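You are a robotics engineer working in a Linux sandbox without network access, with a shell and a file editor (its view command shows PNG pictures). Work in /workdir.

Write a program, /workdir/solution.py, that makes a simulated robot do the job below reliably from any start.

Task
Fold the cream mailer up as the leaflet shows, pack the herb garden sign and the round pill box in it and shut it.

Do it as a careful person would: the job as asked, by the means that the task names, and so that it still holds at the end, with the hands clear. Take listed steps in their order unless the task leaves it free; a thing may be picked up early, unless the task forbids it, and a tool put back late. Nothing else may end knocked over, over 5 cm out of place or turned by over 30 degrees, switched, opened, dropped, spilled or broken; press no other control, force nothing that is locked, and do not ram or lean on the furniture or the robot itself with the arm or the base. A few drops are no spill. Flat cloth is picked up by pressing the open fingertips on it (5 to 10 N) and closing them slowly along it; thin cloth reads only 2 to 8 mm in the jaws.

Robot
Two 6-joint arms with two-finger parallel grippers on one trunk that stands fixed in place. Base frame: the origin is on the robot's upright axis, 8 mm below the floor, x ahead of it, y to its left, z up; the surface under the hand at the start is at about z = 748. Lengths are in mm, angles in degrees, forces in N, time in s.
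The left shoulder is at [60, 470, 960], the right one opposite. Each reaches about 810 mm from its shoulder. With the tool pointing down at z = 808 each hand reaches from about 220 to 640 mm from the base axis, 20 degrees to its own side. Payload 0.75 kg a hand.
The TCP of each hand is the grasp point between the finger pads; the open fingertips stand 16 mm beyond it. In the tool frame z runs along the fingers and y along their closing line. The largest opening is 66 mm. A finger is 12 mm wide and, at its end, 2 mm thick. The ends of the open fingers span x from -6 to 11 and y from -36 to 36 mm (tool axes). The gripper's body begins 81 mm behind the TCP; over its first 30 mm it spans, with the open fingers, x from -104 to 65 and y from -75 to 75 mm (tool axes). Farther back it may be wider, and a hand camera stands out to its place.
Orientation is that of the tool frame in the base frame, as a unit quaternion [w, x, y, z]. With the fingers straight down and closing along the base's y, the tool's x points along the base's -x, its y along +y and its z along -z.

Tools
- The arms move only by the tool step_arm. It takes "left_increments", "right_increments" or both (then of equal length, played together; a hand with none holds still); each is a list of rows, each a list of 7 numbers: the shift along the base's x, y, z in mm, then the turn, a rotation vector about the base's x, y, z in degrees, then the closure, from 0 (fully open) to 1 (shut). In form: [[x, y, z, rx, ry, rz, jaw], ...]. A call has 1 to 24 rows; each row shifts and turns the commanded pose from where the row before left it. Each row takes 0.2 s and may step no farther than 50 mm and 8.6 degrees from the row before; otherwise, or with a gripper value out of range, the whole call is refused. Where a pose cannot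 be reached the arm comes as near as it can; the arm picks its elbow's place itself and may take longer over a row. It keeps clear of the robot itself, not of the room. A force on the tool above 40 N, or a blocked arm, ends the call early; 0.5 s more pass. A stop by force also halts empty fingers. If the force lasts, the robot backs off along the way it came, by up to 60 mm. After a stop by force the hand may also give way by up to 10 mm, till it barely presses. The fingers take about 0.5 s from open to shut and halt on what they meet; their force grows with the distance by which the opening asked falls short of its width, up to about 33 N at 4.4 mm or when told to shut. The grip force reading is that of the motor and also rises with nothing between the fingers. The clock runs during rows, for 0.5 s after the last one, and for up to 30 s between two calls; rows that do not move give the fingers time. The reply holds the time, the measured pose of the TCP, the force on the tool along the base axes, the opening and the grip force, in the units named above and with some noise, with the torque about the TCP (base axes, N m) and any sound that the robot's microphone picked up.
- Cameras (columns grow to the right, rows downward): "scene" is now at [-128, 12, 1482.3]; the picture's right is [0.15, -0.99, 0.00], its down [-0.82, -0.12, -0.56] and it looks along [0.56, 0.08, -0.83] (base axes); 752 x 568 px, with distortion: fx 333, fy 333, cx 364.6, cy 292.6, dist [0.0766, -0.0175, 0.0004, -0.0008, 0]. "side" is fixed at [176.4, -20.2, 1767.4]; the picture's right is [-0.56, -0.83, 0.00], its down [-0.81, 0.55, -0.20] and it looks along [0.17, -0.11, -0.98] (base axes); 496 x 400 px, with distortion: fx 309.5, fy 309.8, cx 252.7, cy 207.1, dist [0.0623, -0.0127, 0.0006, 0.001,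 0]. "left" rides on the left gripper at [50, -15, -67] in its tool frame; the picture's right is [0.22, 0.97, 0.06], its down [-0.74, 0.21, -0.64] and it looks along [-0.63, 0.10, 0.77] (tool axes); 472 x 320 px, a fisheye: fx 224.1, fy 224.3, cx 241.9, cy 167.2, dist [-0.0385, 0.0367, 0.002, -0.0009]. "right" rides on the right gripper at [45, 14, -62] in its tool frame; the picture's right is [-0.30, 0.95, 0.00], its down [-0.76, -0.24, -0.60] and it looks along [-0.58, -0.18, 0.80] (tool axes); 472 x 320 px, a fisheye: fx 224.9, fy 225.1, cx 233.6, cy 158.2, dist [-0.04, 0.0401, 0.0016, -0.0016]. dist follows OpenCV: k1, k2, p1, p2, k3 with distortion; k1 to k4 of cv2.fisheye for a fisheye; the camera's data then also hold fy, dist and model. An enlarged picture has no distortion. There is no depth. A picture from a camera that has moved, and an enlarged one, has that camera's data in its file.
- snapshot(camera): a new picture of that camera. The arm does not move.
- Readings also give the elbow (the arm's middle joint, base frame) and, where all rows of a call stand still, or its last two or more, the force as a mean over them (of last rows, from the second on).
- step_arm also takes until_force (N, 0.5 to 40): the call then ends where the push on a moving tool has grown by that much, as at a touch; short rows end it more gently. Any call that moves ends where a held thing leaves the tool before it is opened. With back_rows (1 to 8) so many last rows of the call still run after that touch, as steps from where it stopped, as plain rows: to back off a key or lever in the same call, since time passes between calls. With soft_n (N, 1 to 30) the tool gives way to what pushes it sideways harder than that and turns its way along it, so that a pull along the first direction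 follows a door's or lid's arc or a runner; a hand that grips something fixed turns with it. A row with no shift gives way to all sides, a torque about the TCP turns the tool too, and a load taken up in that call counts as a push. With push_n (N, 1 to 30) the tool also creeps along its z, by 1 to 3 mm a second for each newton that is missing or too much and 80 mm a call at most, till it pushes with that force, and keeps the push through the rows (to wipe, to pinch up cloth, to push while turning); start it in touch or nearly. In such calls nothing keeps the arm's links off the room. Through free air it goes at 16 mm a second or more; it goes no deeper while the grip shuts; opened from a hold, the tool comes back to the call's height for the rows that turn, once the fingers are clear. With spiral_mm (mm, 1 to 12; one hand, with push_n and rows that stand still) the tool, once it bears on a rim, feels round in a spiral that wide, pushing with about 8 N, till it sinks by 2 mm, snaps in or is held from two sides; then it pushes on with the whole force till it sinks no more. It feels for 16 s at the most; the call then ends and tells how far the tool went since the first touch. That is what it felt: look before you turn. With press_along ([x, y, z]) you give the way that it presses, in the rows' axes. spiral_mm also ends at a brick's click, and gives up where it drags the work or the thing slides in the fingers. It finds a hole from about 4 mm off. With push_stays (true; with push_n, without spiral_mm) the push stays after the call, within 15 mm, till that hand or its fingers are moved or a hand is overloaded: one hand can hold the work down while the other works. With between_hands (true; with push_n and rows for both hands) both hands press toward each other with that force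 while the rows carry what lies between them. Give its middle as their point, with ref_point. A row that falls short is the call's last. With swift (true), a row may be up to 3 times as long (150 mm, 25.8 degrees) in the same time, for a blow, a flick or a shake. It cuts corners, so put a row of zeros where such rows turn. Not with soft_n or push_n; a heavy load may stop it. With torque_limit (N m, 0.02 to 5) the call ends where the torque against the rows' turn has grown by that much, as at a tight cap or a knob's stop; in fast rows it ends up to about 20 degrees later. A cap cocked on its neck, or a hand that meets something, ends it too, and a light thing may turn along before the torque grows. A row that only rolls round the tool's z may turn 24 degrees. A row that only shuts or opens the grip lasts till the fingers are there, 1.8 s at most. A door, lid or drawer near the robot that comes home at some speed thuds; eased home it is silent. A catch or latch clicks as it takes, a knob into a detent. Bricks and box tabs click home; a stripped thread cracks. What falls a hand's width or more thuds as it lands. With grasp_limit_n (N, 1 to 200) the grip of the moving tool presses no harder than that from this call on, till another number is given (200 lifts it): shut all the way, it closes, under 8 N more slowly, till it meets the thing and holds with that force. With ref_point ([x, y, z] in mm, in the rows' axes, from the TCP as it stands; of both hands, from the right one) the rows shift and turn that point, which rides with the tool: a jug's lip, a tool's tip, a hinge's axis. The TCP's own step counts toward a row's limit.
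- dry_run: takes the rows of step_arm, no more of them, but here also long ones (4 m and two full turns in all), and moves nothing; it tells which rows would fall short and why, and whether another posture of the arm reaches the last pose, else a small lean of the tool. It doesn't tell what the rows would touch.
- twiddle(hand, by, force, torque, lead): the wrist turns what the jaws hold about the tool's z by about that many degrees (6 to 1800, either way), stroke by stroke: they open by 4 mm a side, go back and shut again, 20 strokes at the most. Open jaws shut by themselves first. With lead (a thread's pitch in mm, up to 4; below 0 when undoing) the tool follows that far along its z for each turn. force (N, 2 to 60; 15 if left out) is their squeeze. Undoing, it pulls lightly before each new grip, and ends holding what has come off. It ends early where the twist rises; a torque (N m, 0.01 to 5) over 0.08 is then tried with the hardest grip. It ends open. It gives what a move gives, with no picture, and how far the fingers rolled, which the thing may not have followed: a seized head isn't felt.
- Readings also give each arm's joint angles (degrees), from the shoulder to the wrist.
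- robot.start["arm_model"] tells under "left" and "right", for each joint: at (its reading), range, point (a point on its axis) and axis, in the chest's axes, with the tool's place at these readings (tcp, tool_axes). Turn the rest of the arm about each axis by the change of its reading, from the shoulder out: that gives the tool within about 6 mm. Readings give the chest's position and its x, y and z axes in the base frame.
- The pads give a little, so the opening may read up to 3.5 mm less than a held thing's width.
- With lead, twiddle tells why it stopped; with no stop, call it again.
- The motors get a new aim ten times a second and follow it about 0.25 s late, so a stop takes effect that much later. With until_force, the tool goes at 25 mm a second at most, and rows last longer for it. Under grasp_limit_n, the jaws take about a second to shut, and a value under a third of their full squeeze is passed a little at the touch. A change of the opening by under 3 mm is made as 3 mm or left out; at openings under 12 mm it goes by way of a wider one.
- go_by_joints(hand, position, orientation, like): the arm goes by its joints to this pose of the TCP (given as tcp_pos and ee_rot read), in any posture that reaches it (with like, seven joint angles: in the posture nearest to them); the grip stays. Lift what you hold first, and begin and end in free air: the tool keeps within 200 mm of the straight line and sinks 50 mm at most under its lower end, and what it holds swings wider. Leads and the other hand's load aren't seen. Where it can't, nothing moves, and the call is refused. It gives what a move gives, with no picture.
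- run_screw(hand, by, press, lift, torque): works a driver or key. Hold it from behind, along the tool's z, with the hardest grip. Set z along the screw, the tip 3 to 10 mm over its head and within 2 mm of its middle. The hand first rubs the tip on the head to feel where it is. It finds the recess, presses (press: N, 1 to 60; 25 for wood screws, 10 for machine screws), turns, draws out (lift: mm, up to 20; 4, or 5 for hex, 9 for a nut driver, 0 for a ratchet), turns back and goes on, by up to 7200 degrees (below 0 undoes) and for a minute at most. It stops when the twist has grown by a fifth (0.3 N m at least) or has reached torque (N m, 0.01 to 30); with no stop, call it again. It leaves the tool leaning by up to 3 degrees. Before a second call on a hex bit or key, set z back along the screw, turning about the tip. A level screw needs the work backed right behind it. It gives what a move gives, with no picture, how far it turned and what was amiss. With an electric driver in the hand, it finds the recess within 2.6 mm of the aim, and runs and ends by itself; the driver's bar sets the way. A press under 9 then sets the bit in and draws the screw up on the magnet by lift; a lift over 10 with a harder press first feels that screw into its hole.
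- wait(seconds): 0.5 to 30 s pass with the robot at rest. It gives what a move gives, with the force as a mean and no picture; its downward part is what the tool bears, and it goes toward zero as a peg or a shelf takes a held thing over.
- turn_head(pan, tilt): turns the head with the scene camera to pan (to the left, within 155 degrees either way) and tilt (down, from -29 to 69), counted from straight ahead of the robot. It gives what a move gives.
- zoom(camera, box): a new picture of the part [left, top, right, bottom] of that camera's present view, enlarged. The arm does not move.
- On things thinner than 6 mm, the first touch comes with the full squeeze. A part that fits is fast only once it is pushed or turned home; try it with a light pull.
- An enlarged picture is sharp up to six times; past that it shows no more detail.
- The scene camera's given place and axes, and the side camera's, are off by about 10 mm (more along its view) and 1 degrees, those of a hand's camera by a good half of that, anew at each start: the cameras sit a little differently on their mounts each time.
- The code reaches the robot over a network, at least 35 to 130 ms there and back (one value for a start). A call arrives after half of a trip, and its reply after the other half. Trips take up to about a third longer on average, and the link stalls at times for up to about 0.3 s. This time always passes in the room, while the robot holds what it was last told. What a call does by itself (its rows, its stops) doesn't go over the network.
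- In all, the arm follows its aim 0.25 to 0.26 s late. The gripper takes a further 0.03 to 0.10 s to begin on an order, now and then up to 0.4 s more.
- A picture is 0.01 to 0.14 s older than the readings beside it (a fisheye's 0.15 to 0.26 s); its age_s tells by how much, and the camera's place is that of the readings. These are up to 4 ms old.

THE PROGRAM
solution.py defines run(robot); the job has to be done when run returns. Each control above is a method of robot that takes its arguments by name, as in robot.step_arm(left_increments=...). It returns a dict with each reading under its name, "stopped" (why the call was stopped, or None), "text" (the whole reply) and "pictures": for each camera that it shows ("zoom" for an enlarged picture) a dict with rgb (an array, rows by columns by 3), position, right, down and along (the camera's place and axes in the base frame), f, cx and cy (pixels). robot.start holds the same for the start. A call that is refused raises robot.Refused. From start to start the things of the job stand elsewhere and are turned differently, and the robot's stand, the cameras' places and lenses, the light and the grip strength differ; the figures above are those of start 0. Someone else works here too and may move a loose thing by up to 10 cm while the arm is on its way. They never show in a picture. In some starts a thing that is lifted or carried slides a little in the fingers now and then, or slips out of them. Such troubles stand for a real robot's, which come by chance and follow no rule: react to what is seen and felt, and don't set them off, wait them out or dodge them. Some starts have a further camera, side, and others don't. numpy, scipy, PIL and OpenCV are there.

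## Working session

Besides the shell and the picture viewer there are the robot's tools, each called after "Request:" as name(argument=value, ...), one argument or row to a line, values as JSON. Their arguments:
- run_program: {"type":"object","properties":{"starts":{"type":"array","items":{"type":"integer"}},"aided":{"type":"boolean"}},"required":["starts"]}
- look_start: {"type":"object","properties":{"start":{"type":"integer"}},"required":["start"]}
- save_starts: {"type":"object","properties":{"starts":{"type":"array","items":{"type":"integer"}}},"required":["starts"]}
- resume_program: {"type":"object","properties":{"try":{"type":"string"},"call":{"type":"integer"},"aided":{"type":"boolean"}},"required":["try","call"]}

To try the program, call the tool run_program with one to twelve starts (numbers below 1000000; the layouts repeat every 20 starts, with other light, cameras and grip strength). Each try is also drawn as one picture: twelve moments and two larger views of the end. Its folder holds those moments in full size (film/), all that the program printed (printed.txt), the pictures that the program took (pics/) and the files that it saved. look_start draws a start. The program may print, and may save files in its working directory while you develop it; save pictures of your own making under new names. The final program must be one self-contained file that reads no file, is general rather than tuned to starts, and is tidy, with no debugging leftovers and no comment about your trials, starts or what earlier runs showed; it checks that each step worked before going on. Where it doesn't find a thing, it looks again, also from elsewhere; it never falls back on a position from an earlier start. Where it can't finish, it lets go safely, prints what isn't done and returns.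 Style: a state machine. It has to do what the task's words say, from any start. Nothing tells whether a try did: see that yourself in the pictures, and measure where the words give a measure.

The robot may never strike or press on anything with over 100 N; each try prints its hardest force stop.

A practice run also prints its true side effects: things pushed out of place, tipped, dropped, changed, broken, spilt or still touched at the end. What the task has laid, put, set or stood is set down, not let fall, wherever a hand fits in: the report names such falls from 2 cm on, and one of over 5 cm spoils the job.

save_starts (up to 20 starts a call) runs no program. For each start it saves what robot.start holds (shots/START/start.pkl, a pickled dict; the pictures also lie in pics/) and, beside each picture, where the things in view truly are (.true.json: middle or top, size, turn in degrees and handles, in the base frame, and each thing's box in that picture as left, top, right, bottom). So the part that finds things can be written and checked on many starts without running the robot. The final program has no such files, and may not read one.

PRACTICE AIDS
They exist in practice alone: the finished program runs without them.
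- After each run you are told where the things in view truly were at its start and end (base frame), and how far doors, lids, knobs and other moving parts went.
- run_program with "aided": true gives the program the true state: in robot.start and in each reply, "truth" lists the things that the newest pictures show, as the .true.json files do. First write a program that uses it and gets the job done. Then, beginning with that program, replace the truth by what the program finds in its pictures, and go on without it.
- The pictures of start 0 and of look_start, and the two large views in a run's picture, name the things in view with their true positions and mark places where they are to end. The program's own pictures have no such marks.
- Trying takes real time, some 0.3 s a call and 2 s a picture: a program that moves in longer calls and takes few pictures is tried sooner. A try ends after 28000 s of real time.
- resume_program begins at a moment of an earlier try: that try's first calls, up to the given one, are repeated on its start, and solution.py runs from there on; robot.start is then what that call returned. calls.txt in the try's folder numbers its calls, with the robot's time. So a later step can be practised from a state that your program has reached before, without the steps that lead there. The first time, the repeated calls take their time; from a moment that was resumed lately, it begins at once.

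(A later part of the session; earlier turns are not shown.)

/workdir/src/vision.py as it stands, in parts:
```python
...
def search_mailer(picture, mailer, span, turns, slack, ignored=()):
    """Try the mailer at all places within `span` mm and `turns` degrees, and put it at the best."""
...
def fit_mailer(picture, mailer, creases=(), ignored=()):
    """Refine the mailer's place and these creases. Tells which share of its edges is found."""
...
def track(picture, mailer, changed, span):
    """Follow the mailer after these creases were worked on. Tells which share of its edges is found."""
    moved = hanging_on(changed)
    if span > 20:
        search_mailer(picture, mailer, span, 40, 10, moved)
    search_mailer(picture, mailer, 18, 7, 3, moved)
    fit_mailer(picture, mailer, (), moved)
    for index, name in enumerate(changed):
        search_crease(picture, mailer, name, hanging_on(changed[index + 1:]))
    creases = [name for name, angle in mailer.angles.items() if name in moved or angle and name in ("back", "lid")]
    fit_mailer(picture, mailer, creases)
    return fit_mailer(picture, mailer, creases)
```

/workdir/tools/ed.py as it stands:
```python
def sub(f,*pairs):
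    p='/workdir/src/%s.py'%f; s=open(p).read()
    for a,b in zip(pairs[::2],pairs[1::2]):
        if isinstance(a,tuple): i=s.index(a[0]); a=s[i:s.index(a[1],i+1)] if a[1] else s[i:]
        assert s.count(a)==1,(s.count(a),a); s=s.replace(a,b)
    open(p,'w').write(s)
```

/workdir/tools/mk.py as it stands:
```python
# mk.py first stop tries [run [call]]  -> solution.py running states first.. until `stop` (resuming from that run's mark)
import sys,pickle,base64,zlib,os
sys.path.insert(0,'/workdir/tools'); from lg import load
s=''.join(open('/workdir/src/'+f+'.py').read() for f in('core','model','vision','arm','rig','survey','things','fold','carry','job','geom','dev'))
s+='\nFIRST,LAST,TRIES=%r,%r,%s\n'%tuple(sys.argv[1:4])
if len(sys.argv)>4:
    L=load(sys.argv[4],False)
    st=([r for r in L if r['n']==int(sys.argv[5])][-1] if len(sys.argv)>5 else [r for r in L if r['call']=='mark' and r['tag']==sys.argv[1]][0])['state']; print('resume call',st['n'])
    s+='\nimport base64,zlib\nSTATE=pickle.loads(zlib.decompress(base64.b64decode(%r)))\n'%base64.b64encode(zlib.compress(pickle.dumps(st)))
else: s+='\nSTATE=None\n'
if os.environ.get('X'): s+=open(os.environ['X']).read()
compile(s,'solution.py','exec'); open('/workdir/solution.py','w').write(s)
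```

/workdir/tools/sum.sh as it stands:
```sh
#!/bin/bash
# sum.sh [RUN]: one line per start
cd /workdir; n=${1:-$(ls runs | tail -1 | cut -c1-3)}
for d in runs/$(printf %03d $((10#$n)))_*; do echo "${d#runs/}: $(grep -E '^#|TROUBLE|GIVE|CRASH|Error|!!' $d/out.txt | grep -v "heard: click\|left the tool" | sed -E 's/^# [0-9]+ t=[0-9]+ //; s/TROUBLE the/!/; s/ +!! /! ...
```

View /workdir/tmp/m.png

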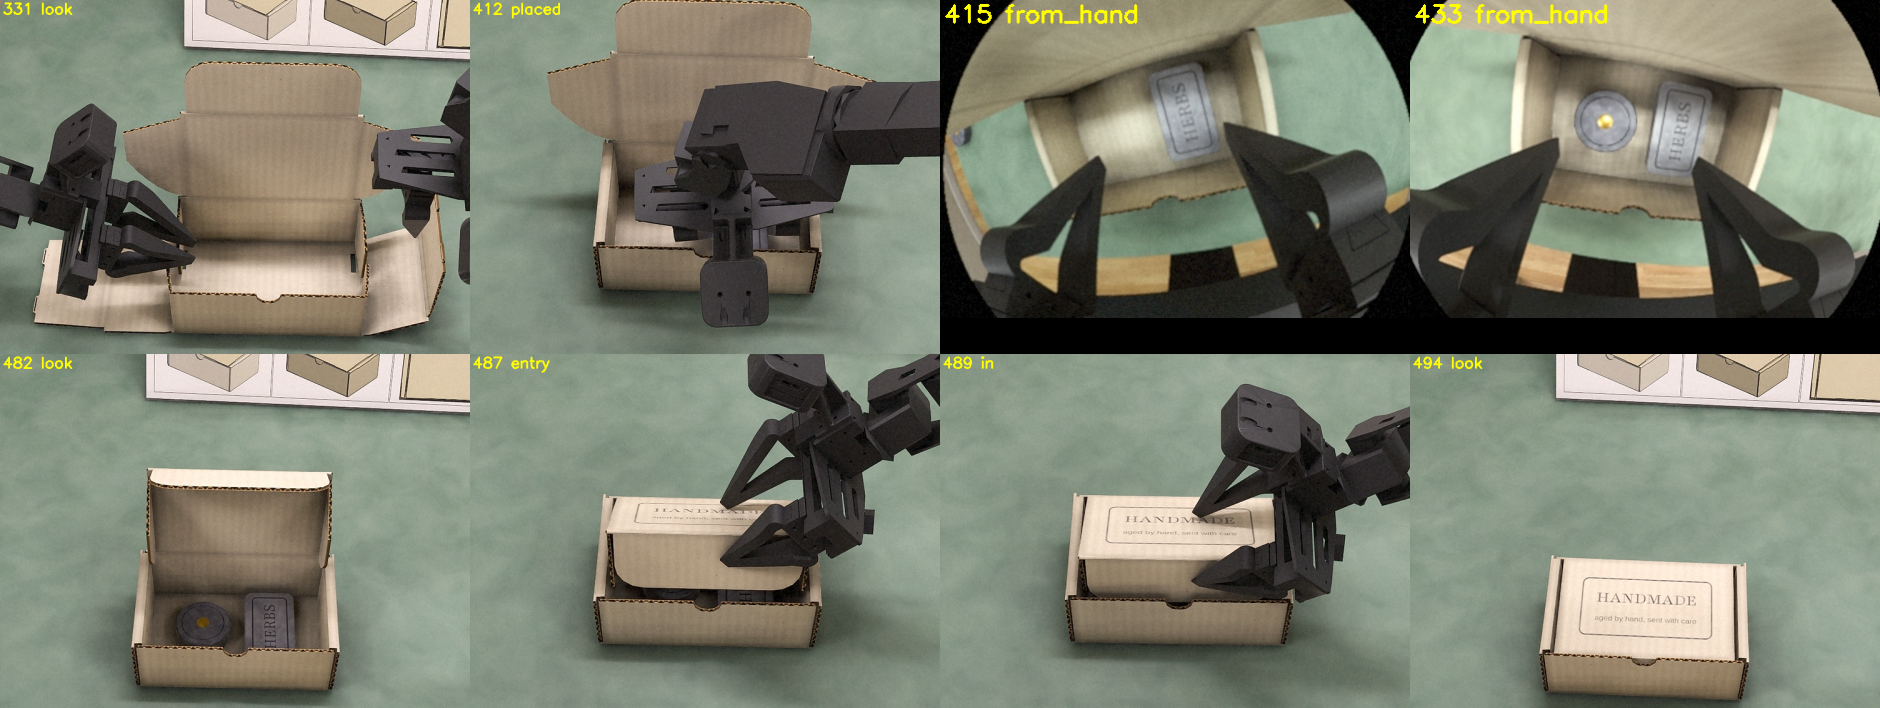

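```bash
cd /workdir && python3 - <<'EOF'
exec(open('/workdir/tools/ed.py').read())
sub('vision','''    search_mailer(picture, mailer, 18, 7, 3, moved)
    fit_mailer(picture, mailer, (), moved)
''','''    stayed = fit_mailer(picture, mailer, (), moved), mailer.origin, mailer.yaw
    search_mailer(picture, mailer, 18, 7, 3, moved)
    if fit_mailer(picture, mailer, (), moved) < stayed[0]:
        mailer.origin, mailer.yaw = stayed[1:]
''')
EOF
python3 tools/mk.py survey end 3
```

```text
(no output)
```

Request:
run_program(
  starts=[7,18,3,2,8,9],
  aided=true,
)

```text
start 7: the program ran to its end; ended at 444 s after 251 calls; force stops 0; side effects: none; picture: runs/056_start7/film.png
truly, at the start (base frame, mm): cream mailer middle [231.0, -102.0, 739.0], turned -90.0 degrees; herb garden sign middle [241.0, -360.0, 745.0], turned 136.0 degrees; cream mailer inside top [235.0, -102.0, 740.0], turned -90.0 degrees; round pill box middle [318.0, 206.0, 746.0], turned 26.0 degrees; cream mailer left back ear middle [314.0, 6.0, 739.0], turned to 0.0 degrees (shut 90.0, open 0.0); cream mailer left outer wall middle [231.0, 17.0, 739.0], turned to -0.0 degrees (shut 90.0, open 0.0); cream mailer right lid wing middle [399.0, -201.0, 739.0], turned to 0.0 degrees (shut 90.0, open 0.0); cream mailer right back ear middle [315.0, -211.0, 739.0], turned to 0.0 degrees (shut 90.0, open 0.0); cream mailer left wall top middle [231.0, 50.0, 739.0], turned to 0.0 degrees (shut 90.0, open 0.0); cream mailer right inner wall middle [232.0, -289.0, 739.0], turned to 0.0 degrees (shut 90.0, open 0.0); cream mailer back wall middle [316.0, -102.0, 739.0], turned to -0.0 degrees (shut 90.0, open 0.0); cream mailer left inner wall middle [231.0, 84.0, 739.0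], turned to 0.0 degrees (shut 90.0, open 0.0); cream mailer left lid wing middle [399.0, -3.0, 739.0], turned to 0.0 degrees (shut 90.0, open 0.0); cream mailer right wall top middle [232.0, -255.0, 739.0], turned to 0.0 degrees (shut 90.0, open 0.0); cream mailer left front ear middle [148.0, 6.0, 739.0], turned to -0.0 degrees (shut 90.0, open 0.0); cream mailer lid middle [399.0, -102.0, 739.0], turned to -0.0 degrees (shut 90.0, open 0.0)
truly, at the end (base frame, mm): cream mailer middle [378.0, -27.0, 739.0], turned -92.0 degrees; herb garden sign middle [216.0, -430.0, 745.0], turned 135.0 degrees; cream mailer inside top [382.0, -27.0, 741.0], turned -92.0 degrees; round pill box middle [274.0, 310.0, 746.0], turned 27.0 degrees; cream mailer right inner wall middle [372.0, -213.0, 739.0], turned to 0.2 degrees (shut 90.0, open 0.0); cream mailer left inner wall middle [384.0, 159.0, 739.0], turned to 0.3 degrees (shut 90.0, open 0.0); cream mailer right lid wing middle [463.0, -129.0, 847.0], turned to 1.2 degrees (shut 90.0, open 0.0); cream mailer right wall top middle [373.0, -180.0, 739.0], turned to -0.2 degrees (shut 90.0, open 0.0); cream mailer left wall top middle [383.0, 126.0, 739.0], turned to -0.1 degrees (shut 90.0, open 0.0); cream mailer left lid wing middle [470.0, 69.0, 847.0], turned to 0.0 degrees (shut 90.0, open 0.0); cream mailer right back ear middle [438.0, -138.0, 766.0], turned to -1.2 degrees (shut 90.0, open 0.0); cream mailer right outer wall middle [374.0, -146.0, 739.0], turned to 0.0 degrees (shut 90.0, open 0.0); cream mailer left outer wall middle [382.0, 92.0, 739.0], turned to 0.0 degrees (shut 90.0, open 0.0); cream mailer left back ear middle [445.0, 79.0, 767.0], turned to -1.2 degrees (shut 90.0, open 0.0); cream mailer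 left front ear middle [300.0, 84.0, 746.0], turned to 1.3 degrees (shut 90.0, open 0.0); cream mailer right front ear middle [292.0, -133.0, 745.0], turned to 0.1 degrees (shut 90.0, open 0.0)
truly, parts that move: cream mailer left back ear turns from 90 (shut) to 0 (open) degrees: 0 at the start, -9.7 to 0 on the way, -1.2 at the end; cream mailer left outer wall turns from 90 (shut) to 0 (open) degrees: -0 at the start, -0.2 to 3.4 on the way, 0 at the end; cream mailer right lid wing turns from 90 (shut) to 0 (open) degrees: 0 at the start, 0 to 7.8 on the way, 1.2 at the end; cream mailer right back ear turns from 90 (shut) to 0 (open) degrees: 0 at the start, -9.7 to 0 on the way, -1.2 at the end; cream mailer left wall top turns from 90 (shut) to 0 (open) degrees: 0 at the start, -0.3 to 0.3 on the way, -0.1 at the end; cream mailer right inner wall turns from 90 (shut) to 0 (open) degrees: 0 at the start, 0 to 0.3 on the way, 0.2 at the end; cream mailer back wall turns from 90 (shut) to 0 (open) degrees: -0 at the start, -0 to 142.5 on the way, 71.8 at the end; cream mailer left inner wall turns from 90 (shut) to 0 (open) degrees: 0 at the start, 0 to 0.3 on the way, 0.3 at the end

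start 18: the program ran to its end; ended at 856 s after 528 calls; force stops 0; side effects: none; picture: runs/056_start18/film.png
truly, at the start (base frame, mm): cream mailer middle [324.0, 131.0, 735.0], turned -40.0 degrees; herb garden sign middle [312.0, -209.0, 742.0], turned 13.0 degrees; cream mailer inside top [326.0, 134.0, 736.0], turned -40.0 degrees; round pill box middle [326.0, 382.0, 742.0], turned -167.0 degrees; cream mailer left lid wing middle [355.0, 324.0, 735.0], turned to 0.0 degrees (shut 90.0, open 0.0); cream mailer lid middle [431.0, 260.0, 735.0], turned to -0.0 degrees (shut 90.0, open 0.0); cream mailer left back ear middle [293.0, 265.0, 735.0], turned to 0.0 degrees (shut 90.0, open 0.0); cream mailer front wall middle [270.0, 66.0, 735.0], turned to 0.0 degrees (shut 90.0, open 0.0); cream mailer right front ear middle [354.0, -2.0, 735.0], turned to -0.0 degrees (shut 90.0, open 0.0); cream mailer back wall middle [378.0, 196.0, 735.0], turned to -0.0 degrees (shut 90.0, open 0.0); cream mailer tuck flap middle [481.0, 321.0, 735.0], turned to -0.0 degrees (shut 90.0, open 0.0); cream mailer right outer wall middle [415.0, 55.0, 735.0], turned to -0.0 degrees (shut 90.0, open 0.0); cream mailer left outer wall middle [232.0, 207.0, 735.0], turned to -0.0 degrees (shut 90.0, open 0.0); cream mailer right wall top middle [441.0, 33.0, 735.0], turned to 0.0 degrees (shut 90.0, open 0.0); cream mailer left front ear middle [187.0, 137.0, 735.0], turned to -0.0 degrees (shut 90.0, open 0.0); cream mailer left wall top middle [206.0, 229.0, 735.0], turned to 0.0 degrees (shut 90.0, open 0.0)
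truly, at the end (base frame, mm): cream mailer middle [393.0, -35.0, 735.0], turned -90.0 degrees; herb garden sign middle [405.0, -69.0, 745.0], turned 179.0 degrees; cream mailer inside top [397.0, -35.0, 736.0], turned -90.0 degrees; round pill box middle [399.0, -5.0, 745.0], turned 113.0 degrees; cream mailer right wall top middle [393.0, -120.0, 796.0], turned to 84.2 degrees (shut 90.0, open 0.0); cream mailer left wall top middle [393.0, 50.0, 796.0], turned to 80.5 degrees (shut 90.0, open 0.0); cream mailer right outer wall middle [393.0, -123.0, 765.0], turned to 89.6 degrees (shut 90.0, open 0.0); cream mailer right front ear middle [363.0, -120.0, 764.0], turned to 89.5 degrees (shut 90.0, open 0.0); cream mailer right inner wall middle [393.0, -116.0, 766.0], turned to 95.1 degrees (shut 90.0, open 0.0); cream mailer right lid wing middle [394.0, -111.0, 771.0], turned to 91.2 degrees (shut 90.0, open 0.0); cream mailer right back ear middle [423.0, -120.0, 763.0], turned to 89.5 degrees (shut 90.0, open 0.0); cream mailer left outer wall middle [393.0, 54.0, 765.0], turned to 89.6 degrees (shut 90.0, open 0.0); cream mailer left front ear middle [362.0, 50.0, 764.0], turned to 89.5 degrees (shut 90.0, open 0.0); cream mailer left inner wall middle [393.0, 46.0, 767.0], turned to 98.7 degrees (shut 90.0, open 0.0); cream mailer left lid wing middle [394.0, 41.0, 771.0], turned to 91.4 degrees (shut 90.0, open 0.0); cream mailer left back ear middle [422.0, 50.0, 763.0], turned to 89.5 degrees (shut 90.0, open 0.0)
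truly, parts that move: cream mailer left lid wing turns from 90 (shut) to 0 (open) degrees: 0 at the start, 0 to 172 on the way, 91.4 at the end; cream mailer lid turns from 90 (shut) to 0 (open) degrees: -0 at the start, -1 to 91.3 on the way, 91.3 at the end; cream mailer left back ear turns from 90 (shut) to 0 (open) degrees: 0 at the start, -10.1 to 167.7 on the way, 89.5 at the end; cream mailer front wall turns from 90 (shut) to 0 (open) degrees: 0 at the start, 0 to 142.6 on the way, 89.2 at the end; cream mailer right front ear turns from 90 (shut) to 0 (open) degrees: -0 at the start, -8.8 to 164.3 on the way, 89.5 at the end; cream mailer back wall turns from 90 (shut) to 0 (open) degrees: -0 at the start, -0 to 142.8 on the way, 91.2 at the end; cream mailer tuck flap turns from 90 (shut) to 0 (open) degrees: -0 at the start, -0 to 120.5 on the way, 88.3 at the end; cream mailer right outer wall turns from 90 (shut) to 0 (open) degrees: -0 at the start, -0 to 94.7 on the way, 89.6 at the end

start 3: the program ran to its end; ended at 768 s after 477 calls; force stops 2, the hardest at 47 N; side effects: none; picture: runs/056_start3/film.png
truly, at the start (base frame, mm): cream mailer middle [374.0, 68.0, 744.0], turned -78.0 degrees; herb garden sign middle [464.0, -240.0, 751.0], turned -119.0 degrees; cream mailer inside top [378.0, 69.0, 745.0], turned -78.0 degrees; round pill box middle [532.0, 322.0, 751.0], turned 115.0 degrees; cream mailer right front ear middle [316.0, -56.0, 744.0], turned to -0.0 degrees (shut 90.0, open 0.0); cream mailer right inner wall middle [413.0, -114.0, 744.0], turned to 0.0 degrees (shut 90.0, open 0.0); cream mailer right wall top middle [406.0, -82.0, 744.0], turned to 0.0 degrees (shut 90.0, open 0.0);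 cream mailer right outer wall middle [399.0, -49.0, 744.0], turned to -0.0 degrees (shut 90.0, open 0.0); cream mailer left inner wall middle [335.0, 250.0, 744.0], turned to 0.0 degrees (shut 90.0, open 0.0); cream mailer left back ear middle [433.0, 191.0, 744.0], turned to 0.0 degrees (shut 90.0, open 0.0); cream mailer front wall middle [292.0, 50.0, 744.0], turned to 0.0 degrees (shut 90.0, open 0.0); cream mailer right back ear middle [478.0, -21.0, 744.0], turned to 0.0 degrees (shut 90.0, open 0.0); cream mailer left wall top middle [342.0, 217.0, 744.0], turned to 0.0 degrees (shut 90.0, open 0.0); cream mailer left outer wall middle [349.0, 184.0, 744.0], turned to -0.0 degrees (shut 90.0, open 0.0); cream mailer left lid wing middle [518.0, 200.0, 744.0], turned to 0.0 degrees (shut 90.0, open 0.0); cream mailer back wall middle [457.0, 85.0, 744.0], turned to -0.0 degrees (shut 90.0, open 0.0)
truly, at the end (base frame, mm): cream mailer middle [429.0, -17.0, 744.0], turned -91.0 degrees; herb garden sign middle [472.0, -396.0, 751.0], turned -119.0 degrees; cream mailer inside top [433.0, -17.0, 745.0], turned -91.0 degrees; round pill box middle [532.0, 322.0, 751.0], turned 115.0 degrees; cream mailer left inner wall middle [432.0, 125.0, 808.0], turned to 6.4 degrees (shut 90.0, open 0.0); cream mailer left wall top middle [432.0, 126.0, 774.0], turned to 59.5 degrees (shut 90.0, open 0.0); cream mailer right lid wing middle [485.0, -118.0, 857.0], turned to 1.1 degrees (shut 90.0, open 0.0); cream mailer left lid wing middle [490.0, 81.0, 857.0], turned to 0.0 degrees (shut 90.0, open 0.0); cream mailer left outer wall middle [431.0, 99.0, 757.0], turned to 26.5 degrees (shut 90.0, open 0.0); cream mailer left front ear middle [400.0, 71.0, 773.0],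 turned to 83.9 degrees (shut 90.0, open 0.0); cream mailer right wall top middle [427.0, -102.0, 804.0], turned to 93.2 degrees (shut 90.0, open 0.0); cream mailer left back ear middle [462.0, 68.0, 774.0], turned to 87.4 degrees (shut 90.0, open 0.0); cream mailer right outer wall middle [427.0, -106.0, 774.0], turned to 89.5 degrees (shut 90.0, open 0.0); cream mailer right front ear middle [397.0, -102.0, 773.0], turned to 89.5 degrees (shut 90.0, open 0.0); cream mailer right inner wall middle [428.0, -98.0, 774.0], turned to 86.2 degrees (shut 90.0, open 0.0); cream mailer right back ear middle [459.0, -103.0, 774.0], turned to 89.5 degrees (shut 90.0, open 0.0)
truly, parts that move: cream mailer right front ear turns from 90 (shut) to 0 (open) degrees: -0 at the start, -8.8 to 165.6 on the way, 89.5 at the end; cream mailer right inner wall turns from 90 (shut) to 0 (open) degrees: 0 at the start, 0 to 108.6 on the way, 86.2 at the end; cream mailer right wall top turns from 90 (shut) to 0 (open) degrees: 0 at the start, -0.2 to 99.1 on the way, 93.2 at the end; cream mailer right outer wall turns from 90 (shut) to 0 (open) degrees: -0 at the start, -0 to 93.5 on the way, 89.5 at the end; cream mailer left inner wall turns from 90 (shut) to 0 (open) degrees: 0 at the start, -9.7 to 47.3 on the way, 6.4 at the end; cream mailer left back ear turns from 90 (shut) to 0 (open) degrees: 0 at the start, -10.1 to 169.9 on the way, 87.4 at the end; cream mailer front wall turns from 90 (shut) to 0 (open) degrees: 0 at the start, 0 to 142.5 on the way, 89.2 at the end; cream mailer right back ear turns from 90 (shut) to 0 (open) degrees: 0 at the start, -10.1 to 170.6 on the way, 89.5 at the end

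start 2: the program ran to its end; ended at 277 s after 174 calls; force stops 0; side effects: none; picture: runs/056_start2/film.png
truly, at the start (base frame, mm): cream mailer middle [334.0, -67.0, 738.0], turned -89.0 degrees; herb garden sign middle [341.0, 222.0, 745.0], turned 158.0 degrees; cream mailer inside top [338.0, -67.0, 740.0], turned -89.0 degrees; round pill box middle [309.0, -355.0, 745.0], turned -82.0 degrees; cream mailer right back ear middle [419.0, -174.0, 738.0], turned to 0.0 degrees (shut 90.0, open 0.0); cream mailer right inner wall middle [337.0, -253.0, 738.0], turned to 0.0 degrees (shut 90.0, open 0.0); cream mailer right wall top middle [337.0, -220.0, 738.0], turned to 0.0 degrees (shut 90.0, open 0.0); cream mailer left wall top middle [331.0, 86.0, 738.0], turned to 0.0 degrees (shut 90.0, open 0.0); cream mailer left outer wall middle [332.0, 52.0, 738.0], turned to -0.0 degrees (shut 90.0, open 0.0); cream mailer right outer wall middle [336.0, -186.0, 738.0], turned to -0.0 degrees (shut 90.0, open 0.0); cream mailer left inner wall middle [331.0, 119.0, 738.0], turned to 0.0 degrees (shut 90.0, open 0.0); cream mailer left back ear middle [415.0, 43.0, 738.0], turned to 0.0 degrees (shut 90.0, open 0.0); cream mailer right lid wing middle [504.0, -163.0, 738.0], turned to 0.0 degrees (shut 90.0, open 0.0); cream mailer left front ear middle [249.0, 40.0, 738.0], turned to -0.0 degrees (shut 90.0, open 0.0); cream mailer right front ear middle [253.0, -177.0, 738.0], turned to -0.0 degrees (shut 90.0, open 0.0); cream mailer back wall middle [419.0, -65.0, 738.0], turned to -0.0 degrees (shut 90.0, open 0.0)
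truly, at the end (base frame, mm): cream mailer middle [383.0, -30.0, 738.0], turned -93.0 degrees; herb garden sign middle [477.0, 308.0, 745.0], turned 158.0 degrees; cream mailer inside top [387.0, -30.0, 740.0], turned -93.0 degrees; round pill box middle [295.0, -382.0, 745.0], turned -82.0 degrees; cream mailer right inner wall middle [375.0, -216.0, 738.0], turned to 0.2 degrees (shut 90.0, open 0.0); cream mailer left inner wall middle [391.0, 156.0, 738.0], turned to 0.3 degrees (shut 90.0, open 0.0); cream mailer right lid wing middle [463.0, -133.0, 848.0], turned to 1.2 degrees (shut 90.0, open 0.0); cream mailer right wall top middle [376.0, -182.0, 738.0], turned to -0.1 degrees (shut 90.0, open 0.0); cream mailer left wall top middle [390.0, 123.0, 738.0], turned to -0.1 degrees (shut 90.0, open 0.0); cream mailer left lid wing middle [472.0, 66.0, 848.0], turned to 0.0 degrees (shut 90.0, open 0.0); cream mailer right back ear middle [442.0, -141.0, 766.0], turned to -2.9 degrees (shut 90.0, open 0.0); cream mailer right outer wall middle [378.0, -149.0, 738.0], turned to 0.0 degrees (shut 90.0, open 0.0); cream mailer left outer wall middle [388.0, 89.0, 738.0], turned to 0.0 degrees (shut 90.0, open 0.0); cream mailer left back ear middle [451.0, 76.0, 766.0], turned to -2.9 degrees (shut 90.0, open 0.0); cream mailer left front ear middle [305.0, 83.0, 742.0], turned to 1.3 degrees (shut 90.0, open 0.0); cream mailer right front ear middle [295.0, -135.0, 741.0], turned to 0.1 degrees (shut 90.0, open 0.0)
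truly, parts that move: cream mailer right back ear turns from 90 (shut) to 0 (open) degrees: 0 at the start, -10.8 to 0 on the way, -2.9 at the end; cream mailer right inner wall turns from 90 (shut) to 0 (open) degrees: 0 at the start, 0 to 0.3 on the way, 0.2 at the end; cream mailer right wall top turns from 90 (shut) to 0 (open) degrees: 0 at the start, -0.2 to 0 on the way, -0.1 at the end; cream mailer left wall top turns from 90 (shut) to 0 (open) degrees: 0 at the start, -0.3 to 0.5 on the way, -0.1 at the end; cream mailer left outer wall turns from 90 (shut) to 0 (open) degrees: -0 at the start, -0.2 to 2.8 on the way, 0 at the end; cream mailer right outer wall turns from 90 (shut) to 0 (open) degrees: -0 at the start, -0 to 0.1 on the way, 0 at the end; cream mailer left inner wall turns from 90 (shut) to 0 (open) degrees: 0 at the start, 0 to 0.4 on the way, 0.3 at the end; cream mailer left back ear turns from 90 (shut) to 0 (open) degrees: 0 at the start, -10.8 to 0 on the way, -2.9 at the end

start 8: the program ran to its end; ended at 429 s after 278 calls; force stops 1, the hardest at 54 N; side effects: none; picture: runs/056_start8/film.png
truly, at the start (base frame, mm): cream mailer middle [330.0, 90.0, 740.0], turned -78.0 degrees; herb garden sign middle [333.0, -326.0, 747.0], turned -92.0 degrees; cream mailer inside top [334.0, 91.0, 741.0], turned -78.0 degrees; round pill box middle [467.0, 314.0, 747.0], turned 60.0 degrees; cream mailer left back ear middle [389.0, 214.0, 740.0], turned to 0.0 degrees (shut 90.0, open 0.0); cream mailer left lid wing middle [473.0, 223.0, 740.0], turned to 0.0 degrees (shut 90.0, open 0.0); cream mailer left wall top middle [298.0, 240.0, 740.0], turned to 0.0 degrees (shut 90.0, open 0.0); cream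 mailer left outer wall middle [305.0, 207.0, 740.0], turned to -0.0 degrees (shut 90.0, open 0.0); cream mailer left inner wall middle [291.0, 272.0, 740.0], turned to 0.0 degrees (shut 90.0, open 0.0); cream mailer back wall middle [413.0, 108.0, 740.0], turned to -0.0 degrees (shut 90.0, open 0.0); cream mailer lid middle [494.0, 126.0, 740.0], turned to -0.0 degrees (shut 90.0, open 0.0); cream mailer tuck flap middle [571.0, 142.0, 740.0], turned to -0.0 degrees (shut 90.0, open 0.0); cream mailer left front ear middle [226.0, 179.0, 740.0], turned to -0.0 degrees (shut 90.0, open 0.0); cream mailer right front ear middle [272.0, -34.0, 740.0], turned to -0.0 degrees (shut 90.0, open 0.0); cream mailer right outer wall middle [355.0, -26.0, 740.0], turned to -0.0 degrees (shut 90.0, open 0.0); cream mailer right wall top middle [363.0, -59.0, 740.0], turned to 0.0 degrees (shut 90.0, open 0.0)
truly, at the end (base frame, mm): cream mailer middle [387.0, -31.0, 740.0], turned -91.0 degrees; herb garden sign middle [277.0, -398.0, 747.0], turned -92.0 degrees; cream mailer inside top [391.0, -31.0, 742.0], turned -91.0 degrees; round pill box middle [467.0, 314.0, 747.0], turned 60.0 degrees; cream mailer right inner wall middle [384.0, -217.0, 740.0], turned to 0.3 degrees (shut 90.0, open 0.0); cream mailer left inner wall middle [391.0, 155.0, 740.0], turned to 0.3 degrees (shut 90.0, open 0.0); cream mailer right wall top middle [385.0, -184.0, 740.0], turned to -0.2 degrees (shut 90.0, open 0.0); cream mailer right lid wing middle [475.0, -132.0, 848.0], turned to 1.1 degrees (shut 90.0, open 0.0); cream mailer left wall top middle [390.0, 122.0, 740.0], turned to -0.0 degrees (shut 90.0, open 0.0); cream mailer left lid wing middle [479.0, 67.0, 848.0], turned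 to 0.0 degrees (shut 90.0, open 0.0); cream mailer right back ear middle [450.0, -141.0, 767.0], turned to -2.4 degrees (shut 90.0, open 0.0); cream mailer right outer wall middle [385.0, -150.0, 740.0], turned to 0.0 degrees (shut 90.0, open 0.0); cream mailer left outer wall middle [390.0, 88.0, 740.0], turned to -0.0 degrees (shut 90.0, open 0.0); cream mailer left back ear middle [454.0, 77.0, 767.0], turned to -2.4 degrees (shut 90.0, open 0.0); cream mailer right front ear middle [303.0, -138.0, 745.0], turned to 0.0 degrees (shut 90.0, open 0.0); cream mailer left front ear middle [307.0, 79.0, 746.0], turned to 1.2 degrees (shut 90.0, open 0.0)
truly, parts that move: cream mailer left back ear turns from 90 (shut) to 0 (open) degrees: 0 at the start, -10.9 to 0 on the way, -2.4 at the end; cream mailer left lid wing turns from 90 (shut) to 0 (open) degrees: 0 at the start, 0 to 0 on the way, 0 at the end; cream mailer left wall top turns from 90 (shut) to 0 (open) degrees: 0 at the start, -0.3 to 0.4 on the way, -0 at the end; cream mailer left outer wall turns from 90 (shut) to 0 (open) degrees: -0 at the start, -0.2 to 2.6 on the way, -0 at the end; cream mailer left inner wall turns from 90 (shut) to 0 (open) degrees: 0 at the start, 0 to 0.4 on the way, 0.3 at the end; cream mailer back wall turns from 90 (shut) to 0 (open) degrees: -0 at the start, -0 to 143.1 on the way, 71.3 at the end; cream mailer lid turns from 90 (shut) to 0 (open) degrees: -0 at the start, -0.1 to 13.9 on the way, 0.6 at the end; cream mailer tuck flap turns from 90 (shut) to 0 (open) degrees: -0 at the start, -0 to 3.7 on the way, 1.2 at the end

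start 9: the program ran to its end; ended at 630 s after 403 calls; force stops 0; side effects: none; picture: runs/056_start9/film.png
truly, at the start (base frame, mm): cream mailer middle [368.0, -142.0, 751.0], turned -110.0 degrees; herb garden sign middle [341.0, -405.0, 758.0], turned -99.0 degrees; cream mailer inside top [371.0, -143.0, 753.0], turned -110.0 degrees; round pill box middle [490.0, 153.0, 759.0], turned -146.0 degrees; cream mailer left front ear middle [326.0, -12.0, 751.0], turned to -0.0 degrees (shut 90.0, open 0.0); cream mailer left outer wall middle [408.0, -30.0, 751.0], turned to -0.0 degrees (shut 90.0, open 0.0); cream mailer left wall top middle [419.0, 2.0, 751.0], turned to 0.0 degrees (shut 90.0, open 0.0); cream mailer left inner wall middle [431.0, 33.0, 751.0], turned to 0.0 degrees (shut 90.0, open 0.0); cream mailer front wall middle [288.0, -113.0, 751.0], turned to 0.0 degrees (shut 90.0, open 0.0); cream mailer left back ear middle [483.0, -68.0, 751.0], turned to 0.0 degrees (shut 90.0, open 0.0); cream mailer back wall middle [447.0, -171.0, 751.0], turned to -0.0 degrees (shut 90.0, open 0.0); cream mailer right front ear middle [253.0, -216.0, 751.0], turned to -0.0 degrees (shut 90.0, open 0.0); cream mailer left lid wing middle [559.0, -106.0, 751.0], turned to 0.0 degrees (shut 90.0, open 0.0); cream mailer right inner wall middle [304.0, -317.0, 751.0], turned to 0.0 degrees (shut 90.0, open 0.0); cream mailer right outer wall middle [327.0, -254.0, 751.0], turned to -0.0 degrees (shut 90.0, open 0.0); cream mailer right back ear middle [409.0, -272.0, 751.0], turned to 0.0 degrees (shut 90.0, open 0.0)
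truly, at the end (base frame, mm): cream mailer middle [394.0, -25.0, 751.0], turned -89.0 degrees; herb garden sign middle [399.0, -59.0, 761.0], turned 3.0 degrees; cream mailer inside top [398.0, -25.0, 753.0], turned -89.0 degrees; round pill box middle [398.0, 5.0, 762.0], turned -168.0 degrees; cream mailer right wall top middle [396.0, -110.0, 813.0], turned to 82.8 degrees (shut 90.0, open 0.0); cream mailer left wall top middle [393.0, 60.0, 813.0], turned to 80.4 degrees (shut 90.0, open 0.0); cream mailer right outer wall middle [396.0, -113.0, 782.0], turned to 89.6 degrees (shut 90.0, open 0.0); cream mailer right front ear middle [365.0, -110.0, 781.0], turned to 89.5 degrees (shut 90.0, open 0.0); cream mailer right inner wall middle [396.0, -106.0, 783.0], turned to 96.5 degrees (shut 90.0, open 0.0); cream mailer right lid wing middle [397.0, -100.0, 788.0], turned to 93.1 degrees (shut 90.0, open 0.0); cream mailer right back ear middle [426.0, -109.0, 780.0], turned to 89.5 degrees (shut 90.0, open 0.0); cream mailer left outer wall middle [393.0, 64.0, 782.0], turned to 89.6 degrees (shut 90.0, open 0.0); cream mailer left front ear middle [362.0, 60.0, 781.0], turned to 89.5 degrees (shut 90.0, open 0.0); cream mailer left inner wall middle [393.0, 57.0, 784.0], turned to 98.9 degrees (shut 90.0, open 0.0); cream mailer left lid wing middle [394.0, 52.0, 788.0], turned to 91.3 degrees (shut 90.0, open 0.0); cream mailer left back ear middle [422.0, 61.0, 780.0], turned to 89.5 degrees (shut 90.0, open 0.0)
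truly, parts that move: cream mailer left front ear turns from 90 (shut) to 0 (open) degrees: -0 at the start, -7.7 to 163.9 on the way, 89.5 at the end; cream mailer left outer wall turns from 90 (shut) to 0 (open) degrees: -0 at the start, -2.4 to 90.5 on the way, 89.6 at the end; cream mailer left wall top turns from 90 (shut) to 0 (open) degrees: 0 at the start, -0.4 to 99 on the way, 80.4 at the end; cream mailer left inner wall turns from 90 (shut) to 0 (open) degrees: 0 at the start, 0 to 107.6 on the way, 98.9 at the end; cream mailer front wall turns from 90 (shut) to 0 (open) degrees: 0 at the start, 0 to 142.1 on the way, 89.2 at the end; cream mailer left back ear turns from 90 (shut) to 0 (open) degrees: 0 at the start, -12.3 to 170.4 on the way, 89.5 at the end; cream mailer back wall turns from 90 (shut) to 0 (open) degrees: -0 at the start, -0 to 143.7 on the way, 91.2 at the end; cream mailer right front ear turns from 90 (shut) to 0 (open) degrees: -0 at the start, -7.7 to 164.5 on the way, 89.5 at the end
```

```bash
cd /workdir && tools/sum.sh
```

```text
056_start18: survey|align|! mailer does not slide to its place|align|! mailer does not slide to its place|align|back_wall|centre|front_wall|! crease of the front panel stands at only 0 degrees|front_wall|ears|right_side|left_side|pack|flaps|shut|done| t=856
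056_start2: survey|align|back_wall|centre|front_wall|!!147 raise_front_wall ["right hand out of reach, approached as far as|TROUBLE out of reach|front_wall|!!158 raise_front_wall ["right hand out of reach, approached as far as|TROUBLE out of reach|front_wall|!!169 raise_front_wall ["right hand out of reach, approached as far as|TROUBLE out of reach|GIVE UP| t=255
056_start3: survey|align|! mailer does not slide to its place|align|! mailer does not slide to its place|align|back_wall|centre|!!237 slide ['stops so far: 1, the hardest at 42 N', 'stopped in row 9|TROUBLE stopped in row 9 (right hand): the force on the tool passed it|!!239 let_go ['stops so far: 1, the hardest at 42 N']|!!240 home ['stops so far: 1, the hardest at 42 N']|!!241 let_go ['stops so far: 1, the hardest at 42 N']|!!242 home ['stops so far: 1, the hardest at 42 N']|centre|!!243 both_to ['stops so far: 1, the hardest at 42 N']|!!245 hands_home ['stops so far: 1, the hardest at 42 N']|!!247 slide ['stops so far: 1, the hardest at 42 N']|!!248 slide ['stops so far: 1, the hardest at 42 N']|!!249 slide ['stops so far: 1, the hardest at 42 N']|!!250 slide ['stops so far: 1, the hardest at 42 N']|!!251 both_to ['stops so far: 1, the hardest at 42 N']|!!253 hands_home ['stops so far: 1, the hardest at 42 N']|!!255 slide ['stops so far: 1, the hardest at 42 N']|!!256 slide ['stops so far: 1, the hardest at 42 N']|!!257 slide ['stops so far: 1, the hardest at 42 N']|!!258 slide ['stops so far: 1, the hardest at 42 N']|!!259 both_to ['stops so far: 1, the hardest at 42 N']|!!261 hands_home ['stops so far: 1, the hardest at 42 N']|front_wall|!!264 press ['stops so far: 1, the hardest at 42 N']|!!265 press ['stops so far: 1, the hardest at 42 N']|!!266 scoop ['stops so far: 1, the hardest at 42 N']|!!267 scoop ['stops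 so far: 1, the hardest at 42 N']|!!268 scoop ['stops so far: 1, the hardest at 42 N']|!!269 scoop ['stops so far: 1, the hardest at 42 N']|!!271 scoop ['stops so far: 1, the hardest at 42 N']|!!272 start_front_wall ['stops so far: 1, the hardest at 42 N']|! crease of the front panel stands at only 6 degrees|!!275 let_go ['stops so far: 1, the hardest at 42 N']|!!276 home ['stops so far: 1, the hardest at 42 N']|!!277 let_go ['stops so far: 1, the hardest at 42 N']|!!278 home ['stops so far: 1, the hardest at 42 N']|front_wall|!!280 press ['stops so far: 1, the hardest at 42 N']|!!281 press ['stops so far: 1, the hardest at 42 N']|!!282 scoop ['stops so far: 1, the hardest at 42 N']|!!283 scoop ['stops so far: 1, the hardest at 42 N']|!!284 scoop ['stops so far: 1, the hardest at 42 N']|!!285 scoop ['stops so far: 1, the hardest at 42 N']|!!287 scoop ['stops so far: 1, the hardest at 42 N']|!!288 start_front_wall ['stops so far: 1, the hardest at 42 N']|!!290 raise_front_wall ['stops so far: 1, the hardest at 42 N']|!!291 press ['stops so far: 1, the hardest at 42 N']|!!292 press ['stops so far: 1, the hardest at 42 N']|!!293 raise_front_wall ['stops so far: 1, the hardest at 42 N']|!!294 raise_front_wall ['stops so far: 1, the hardest at 42 N']|!!296 raise_front_wall ['stops so far: 1, the hardest at 42 N']|!!298 raise_front_wall ['stops so far: 1, the hardest at 42 N']|!!300 raise_front_wall ['stops so far: 1, the hardest at 42 N']|!!301 home ['stops so far: 1, the hardest at 42 N']|!!302 home ['stops so far: 1, the hardest at 42 N']|ears|!!305 press ['stops so far: 1, the hardest at 42 N']|!!306 press ['stops so far: 1, the hardest at 42 N']|!!308 fold_ear ['stops so far: 1, the hardest at 42 N']|!!309 fold_ear ['stops so far: 1, the hardest at 42 N']|!!311 fold_ear ['stops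 so far: 1, the hardest at 42 N']|!!313 fold_ear ['stops so far: 1, the hardest at 42 N']|!!315 fold_ear ['stops so far: 1, the hardest at 42 N']|!!316 fold_ear ['stops so far: 1, the hardest at 42 N']|!!318 fold_ear ['stops so far: 1, the hardest at 42 N']|!!320 fold_ear ['stops so far: 1, the hardest at 42 N']|!!322 hands_home ['stops so far: 1, the hardest at 42 N']|!!324 press ['stops so far: 1, the hardest at 42 N']|!!325 press ['stops so far: 1, the hardest at 42 N']|!!327 fold_ear ['stops so far: 1, the hardest at 42 N']|!!328 fold_ear ['stops so far: 1, the hardest at 42 N']|!!330 fold_ear ['stops so far: 1, the hardest at 42 N']|!!332 fold_ear ['stops so far: 1, the hardest at 42 N']|!!334 fold_ear ['stops so far: 1, the hardest at 42 N']|!!335 fold_ear ['stops so far: 1, the hardest at 42 N']|!!337 fold_ear ['stops so far: 1, the hardest at 42 N']|!!339 fold_ear ['stops so far: 1, the hardest at 42 N']|!!341 hands_home ['stops so far: 1, the hardest at 42 N']|right_side|!!343 hold_floor ['stops so far: 1, the hardest at 42 N']|!!344 hold_floor ['stops so far: 1, the hardest at 42 N']|!!346 start_side ['stops so far: 1, the hardest at 42 N']|!!347 start_side ['stops so far: 1, the hardest at 42 N']|!!348 start_side ['stops so far: 1, the hardest at 42 N']|!!349 start_side ['stops so far: 1, the hardest at 42 N']|!!351 start_side ['stops so far: 1, the hardest at 42 N']|!!353 raise_side ['stops so far: 1, the hardest at 42 N']|!!354 raise_side ['stops so far: 1, the hardest at 42 N']|!!356 raise_side ['stops so far: 1, the hardest at 42 N']|!!358 raise_side ['stops so far: 1, the hardest at 42 N']|!!360 crease_top ['stops so far: 1, the hardest at 42 N']|!!361 crease_top ['stops so far: 1, the hardest at 42 N']|!!362 crease_top ['stops so far: 1, the hardest at 42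 N']|!!364 crease_top ['stops so far: 1, the hardest at 42 N']|!!366 crease_top ['stops so far: 1, the hardest at 42 N']|!!367 crease_top ['stops so far: 1, the hardest at 42 N']|!!369 leave_box ['stops so far: 1, the hardest at 42 N']|!!370 home ['stops so far: 1, the hardest at 42 N']|!!372 right_walls ['stops so far: 1, the hardest at 42 N']|!!373 right_walls ['stops so far: 1, the hardest at 42 N']|!!374 right_walls ['stops so far: 1, the hardest at 42 N']|!!377 roll_side ['stops so far: 1, the hardest at 42 N']|!!378 roll_side ['stops so far: 1, the hardest at 42 N']|!!380 roll_side ['stops so far: 1, the hardest at 42 N']|!!382 roll_side ['stops so far: 1, the hardest at 42 N']|!!384 roll_side ['stops so far: 1, the hardest at 42 N']|!!386 roll_side ['stops so far: 1, the hardest at 42 N']|!!388 roll_side ['stops so far: 1, the hardest at 42 N']|!!389 press_ridge ['stops so far: 1, the hardest at 42 N']|!!392 leave_box ['stops so far: 1, the hardest at 42 N']|!!393 home ['stops so far: 1, the hardest at 42 N']|!!394 side_wall ['stops so far: 1, the hardest at 42 N']|!!395 home ['stops so far: 1, the hardest at 42 N']|left_side|!!398 side_wall ['stops so far: 1, the hardest at 42 N']|!!399 press_ridge ['stops so far: 1, the hardest at 42 N']|!!400 press_ridge ['stops so far: 1, the hardest at 42 N']|!!403 start_side ['stops so far: 1, the hardest at 42 N']|!!404 start_side ['stops so far: 1, the hardest at 42 N']|!!405 start_side ['stops so far: 1, the hardest at 42 N']|!!406 start_side ['stops so far: 1, the hardest at 42 N']|!!408 start_side ['stops so far: 1, the hardest at 42 N']|!!410 raise_side ['stops so far: 1, the hardest at 42 N']|!!411 raise_side ['stops so far: 1, the hardest at 42 N']|!!413 raise_side ['stops so far: 1, the hardest at 42 N']|!!415 raise_side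 ['stops so far: 1, the hardest at 42 N']|!!417 crease_top ['stops so far: 1, the hardest at 42 N']|!!418 crease_top ['stops so far: 1, the hardest at 42 N']|!!419 crease_top ['stops so far: 1, the hardest at 42 N']|!!421 crease_top ['stops so far: 1, the hardest at 42 N']|!!423 crease_top ['stops so far: 1, the hardest at 42 N']|!!424 crease_top ['stops so far: 1, the hardest at 42 N']|! crease on top of the left side wall has not given|!!427 let_go ['stops so far: 1, the hardest at 42 N']|!!428 home ['stops so far: 1, the hardest at 42 N']|!!429 let_go ['stops so far: 1, the hardest at 42 N']|!!430 home ['stops so far: 1, the hardest at 42 N']|left_side|!!432 side_wall ['stops so far: 1, the hardest at 42 N']|!!433 press_ridge ['stops so far: 1, the hardest at 42 N']|!!434 press_ridge ['stops so far: 1, the hardest at 42 N']|!!437 crease_top ['stops so far: 1, the hardest at 42 N']|!!438 crease_top ['stops so far: 1, the hardest at 42 N']|!!439 crease_top ['stops so far: 1, the hardest at 42 N']|!!441 crease_top ['stops so far: 1, the hardest at 42 N']|!!443 crease_top ['stops so far: 1, the hardest at 42 N']|!!444 crease_top ['stops so far: 1, the hardest at 42 N']|! crease on top of the left side wall has not given|!!447 let_go ['stops so far: 1, the hardest at 42 N']|!!448 home ['stops so far: 1, the hardest at 42 N']|!!449 let_go ['stops so far: 1, the hardest at 42 N']|!!450 home ['stops so far: 1, the hardest at 42 N']|left_side|!!452 side_wall ['stops so far: 1, the hardest at 42 N']|!!453 press_ridge ['stops so far: 1, the hardest at 42 N']|!!454 press_ridge ['stops so far: 1, the hardest at 42 N']|!!457 crease_top ['stops so far: 1, the hardest at 42 N']|!!458 crease_top ['stops so far: 1, the hardest at 42 N']|!!459 crease_top ['stops so far: 1, the hardest at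 42 N']|!!461 crease_top ['stops so far: 1, the hardest at 42 N']|!!463 crease_top ['stops so far: 1, the hardest at 42 N']|!!464 crease_top ['stops so far: 1, the hardest at 42 N']|!!467 roll_side ['stops so far: 1, the hardest at 42 N']|!!468 roll_side ['stops so far: 1, the hardest at 42 N']|!!470 roll_side ['stops so far: 1, the hardest at 42 N']|!!472 roll_side ['stops so far: 2, the hardest at 47 N', 'stopped in r|TROUBLE stopped in row 7 (left hand): the force on the tool passed its|!!474 let_go ['stops so far: 2, the hardest at 47 N']|!!475 home ['stops so far: 2, the hardest at 47 N']|!!476 let_go ['stops so far: 2, the hardest at 47 N']|!!477 home ['stops so far: 2, the hardest at 47 N']|GIVE UP| t=725
056_start7: survey|align|! herb garden sign is not where it was seen|align|back_wall|centre|front_wall|!!224 raise_front_wall ["right hand out of reach, approached as far as|TROUBLE out of reach|front_wall|!!235 raise_front_wall ["right hand out of reach, approached as far as|TROUBLE out of reach|front_wall|!!246 raise_front_wall ["right hand out of reach, approached as far as|TROUBLE out of reach|GIVE UP| t=423
056_start8: survey|align|! mailer does not slide to its place|align|back_wall|centre|!!180 slide ['stops so far: 1, the hardest at 54 N', 'stopped in row 9|TROUBLE stopped in row 9 (right hand): the force on the tool passed it|!!182 let_go ['stops so far: 1, the hardest at 54 N']|!!183 home ['stops so far: 1, the hardest at 54 N']|!!184 let_go ['stops so far: 1, the hardest at 54 N']|!!185 home ['stops so far: 1, the hardest at 54 N']|centre|!!186 both_to ['stops so far: 1, the hardest at 54 N']|!!188 hands_home ['stops so far: 1, the hardest at 54 N']|!!189 look_closer ['stops so far: 1, the hardest at 54 N']|!!191 hands_home ['stops so far: 1, the hardest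 at 54 N']|!!193 slide ['stops so far: 1, the hardest at 54 N']|!!194 slide ['stops so far: 1, the hardest at 54 N']|!!195 slide ['stops so far: 1, the hardest at 54 N']|!!196 slide ['stops so far: 1, the hardest at 54 N']|!!197 both_to ['stops so far: 1, the hardest at 54 N']|!!199 hands_home ['stops so far: 1, the hardest at 54 N']|!!200 look_closer ['stops so far: 1, the hardest at 54 N']|!!202 hands_home ['stops so far: 1, the hardest at 54 N']|!!204 slide ['stops so far: 1, the hardest at 54 N']|!!205 slide ['stops so far: 1, the hardest at 54 N']|!!206 slide ['stops so far: 1, the hardest at 54 N']|!!207 slide ['stops so far: 1, the hardest at 54 N']|!!208 both_to ['stops so far: 1, the hardest at 54 N']|!!210 hands_home ['stops so far: 1, the hardest at 54 N']|!!211 look_closer ['stops so far: 1, the hardest at 54 N']|!!213 hands_home ['stops so far: 1, the hardest at 54 N']|!!215 slide ['stops so far: 1, the hardest at 54 N']|!!216 slide ['stops so far: 1, the hardest at 54 N']|!!217 slide ['stops so far: 1, the hardest at 54 N']|!!218 slide ['stops so far: 1, the hardest at 54 N']|!!219 both_to ['stops so far: 1, the hardest at 54 N']|!!221 hands_home ['stops so far: 1, the hardest at 54 N']|!!222 look_closer ['stops so far: 1, the hardest at 54 N']|!!224 hands_home ['stops so far: 1, the hardest at 54 N']|!!226 slide ['stops so far: 1, the hardest at 54 N']|!!227 slide ['stops so far: 1, the hardest at 54 N']|!!228 slide ['stops so far: 1, the hardest at 54 N']|!!229 slide ['stops so far: 1, the hardest at 54 N']|!!230 both_to ['stops so far: 1, the hardest at 54 N']|!!232 hands_home ['stops so far: 1, the hardest at 54 N']|!!233 look_closer ['stops so far: 1, the hardest at 54 N']|!!235 hands_home ['stops so far: 1, the hardest at 54 N']|front_wall|!!238 press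 ['stops so far: 1, the hardest at 54 N']|!!239 press ['stops so far: 1, the hardest at 54 N']|!!240 scoop ['stops so far: 1, the hardest at 54 N']|!!241 scoop ['stops so far: 1, the hardest at 54 N']|!!242 scoop ['stops so far: 1, the hardest at 54 N']|!!243 scoop ['stops so far: 1, the hardest at 54 N']|!!245 scoop ['stops so far: 1, the hardest at 54 N']|!!246 start_front_wall ['stops so far: 1, the hardest at 54 N']|!!248 raise_front_wall ['stops so far: 1, the hardest at 54 N']|!!249 press ['stops so far: 1, the hardest at 54 N']|!!250 press ['stops so far: 1, the hardest at 54 N']|!!251 raise_front_wall ["right hand out of reach, approached as far as|TROUBLE out of reach|!!253 let_go ['stops so far: 1, the hardest at 54 N']|!!254 home ['stops so far: 1, the hardest at 54 N']|!!255 let_go ['stops so far: 1, the hardest at 54 N']|!!256 home ['stops so far: 1, the hardest at 54 N']|front_wall|!!258 raise_front_wall ['stops so far: 1, the hardest at 54 N']|!!259 press ['stops so far: 1, the hardest at 54 N']|!!260 press ['stops so far: 1, the hardest at 54 N']|!!261 raise_front_wall ['stops so far: 1, the hardest at 54 N']|!!262 raise_front_wall ["right hand out of reach, approached as far as|TROUBLE out of reach|!!264 let_go ['stops so far: 1, the hardest at 54 N']|!!265 home ['stops so far: 1, the hardest at 54 N']|!!266 let_go ['stops so far: 1, the hardest at 54 N']|!!267 home ['stops so far: 1, the hardest at 54 N']|front_wall|!!269 raise_front_wall ['stops so far: 1, the hardest at 54 N']|!!270 press ['stops so far: 1, the hardest at 54 N']|!!271 press ['stops so far: 1, the hardest at 54 N']|!!272 raise_front_wall ['stops so far: 1, the hardest at 54 N']|!!273 raise_front_wall ["right hand out of reach, approached as far as|TROUBLE out of reach|!!275 let_go ['stops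 so far: 1, the hardest at 54 N']|!!276 home ['stops so far: 1, the hardest at 54 N']|!!277 let_go ['stops so far: 1, the hardest at 54 N']|!!278 home ['stops so far: 1, the hardest at 54 N']|GIVE UP| t=408
056_start9: survey|align|back_wall|centre|front_wall|ears|right_side|left_side|pack|flaps|shut|done| t=630
```

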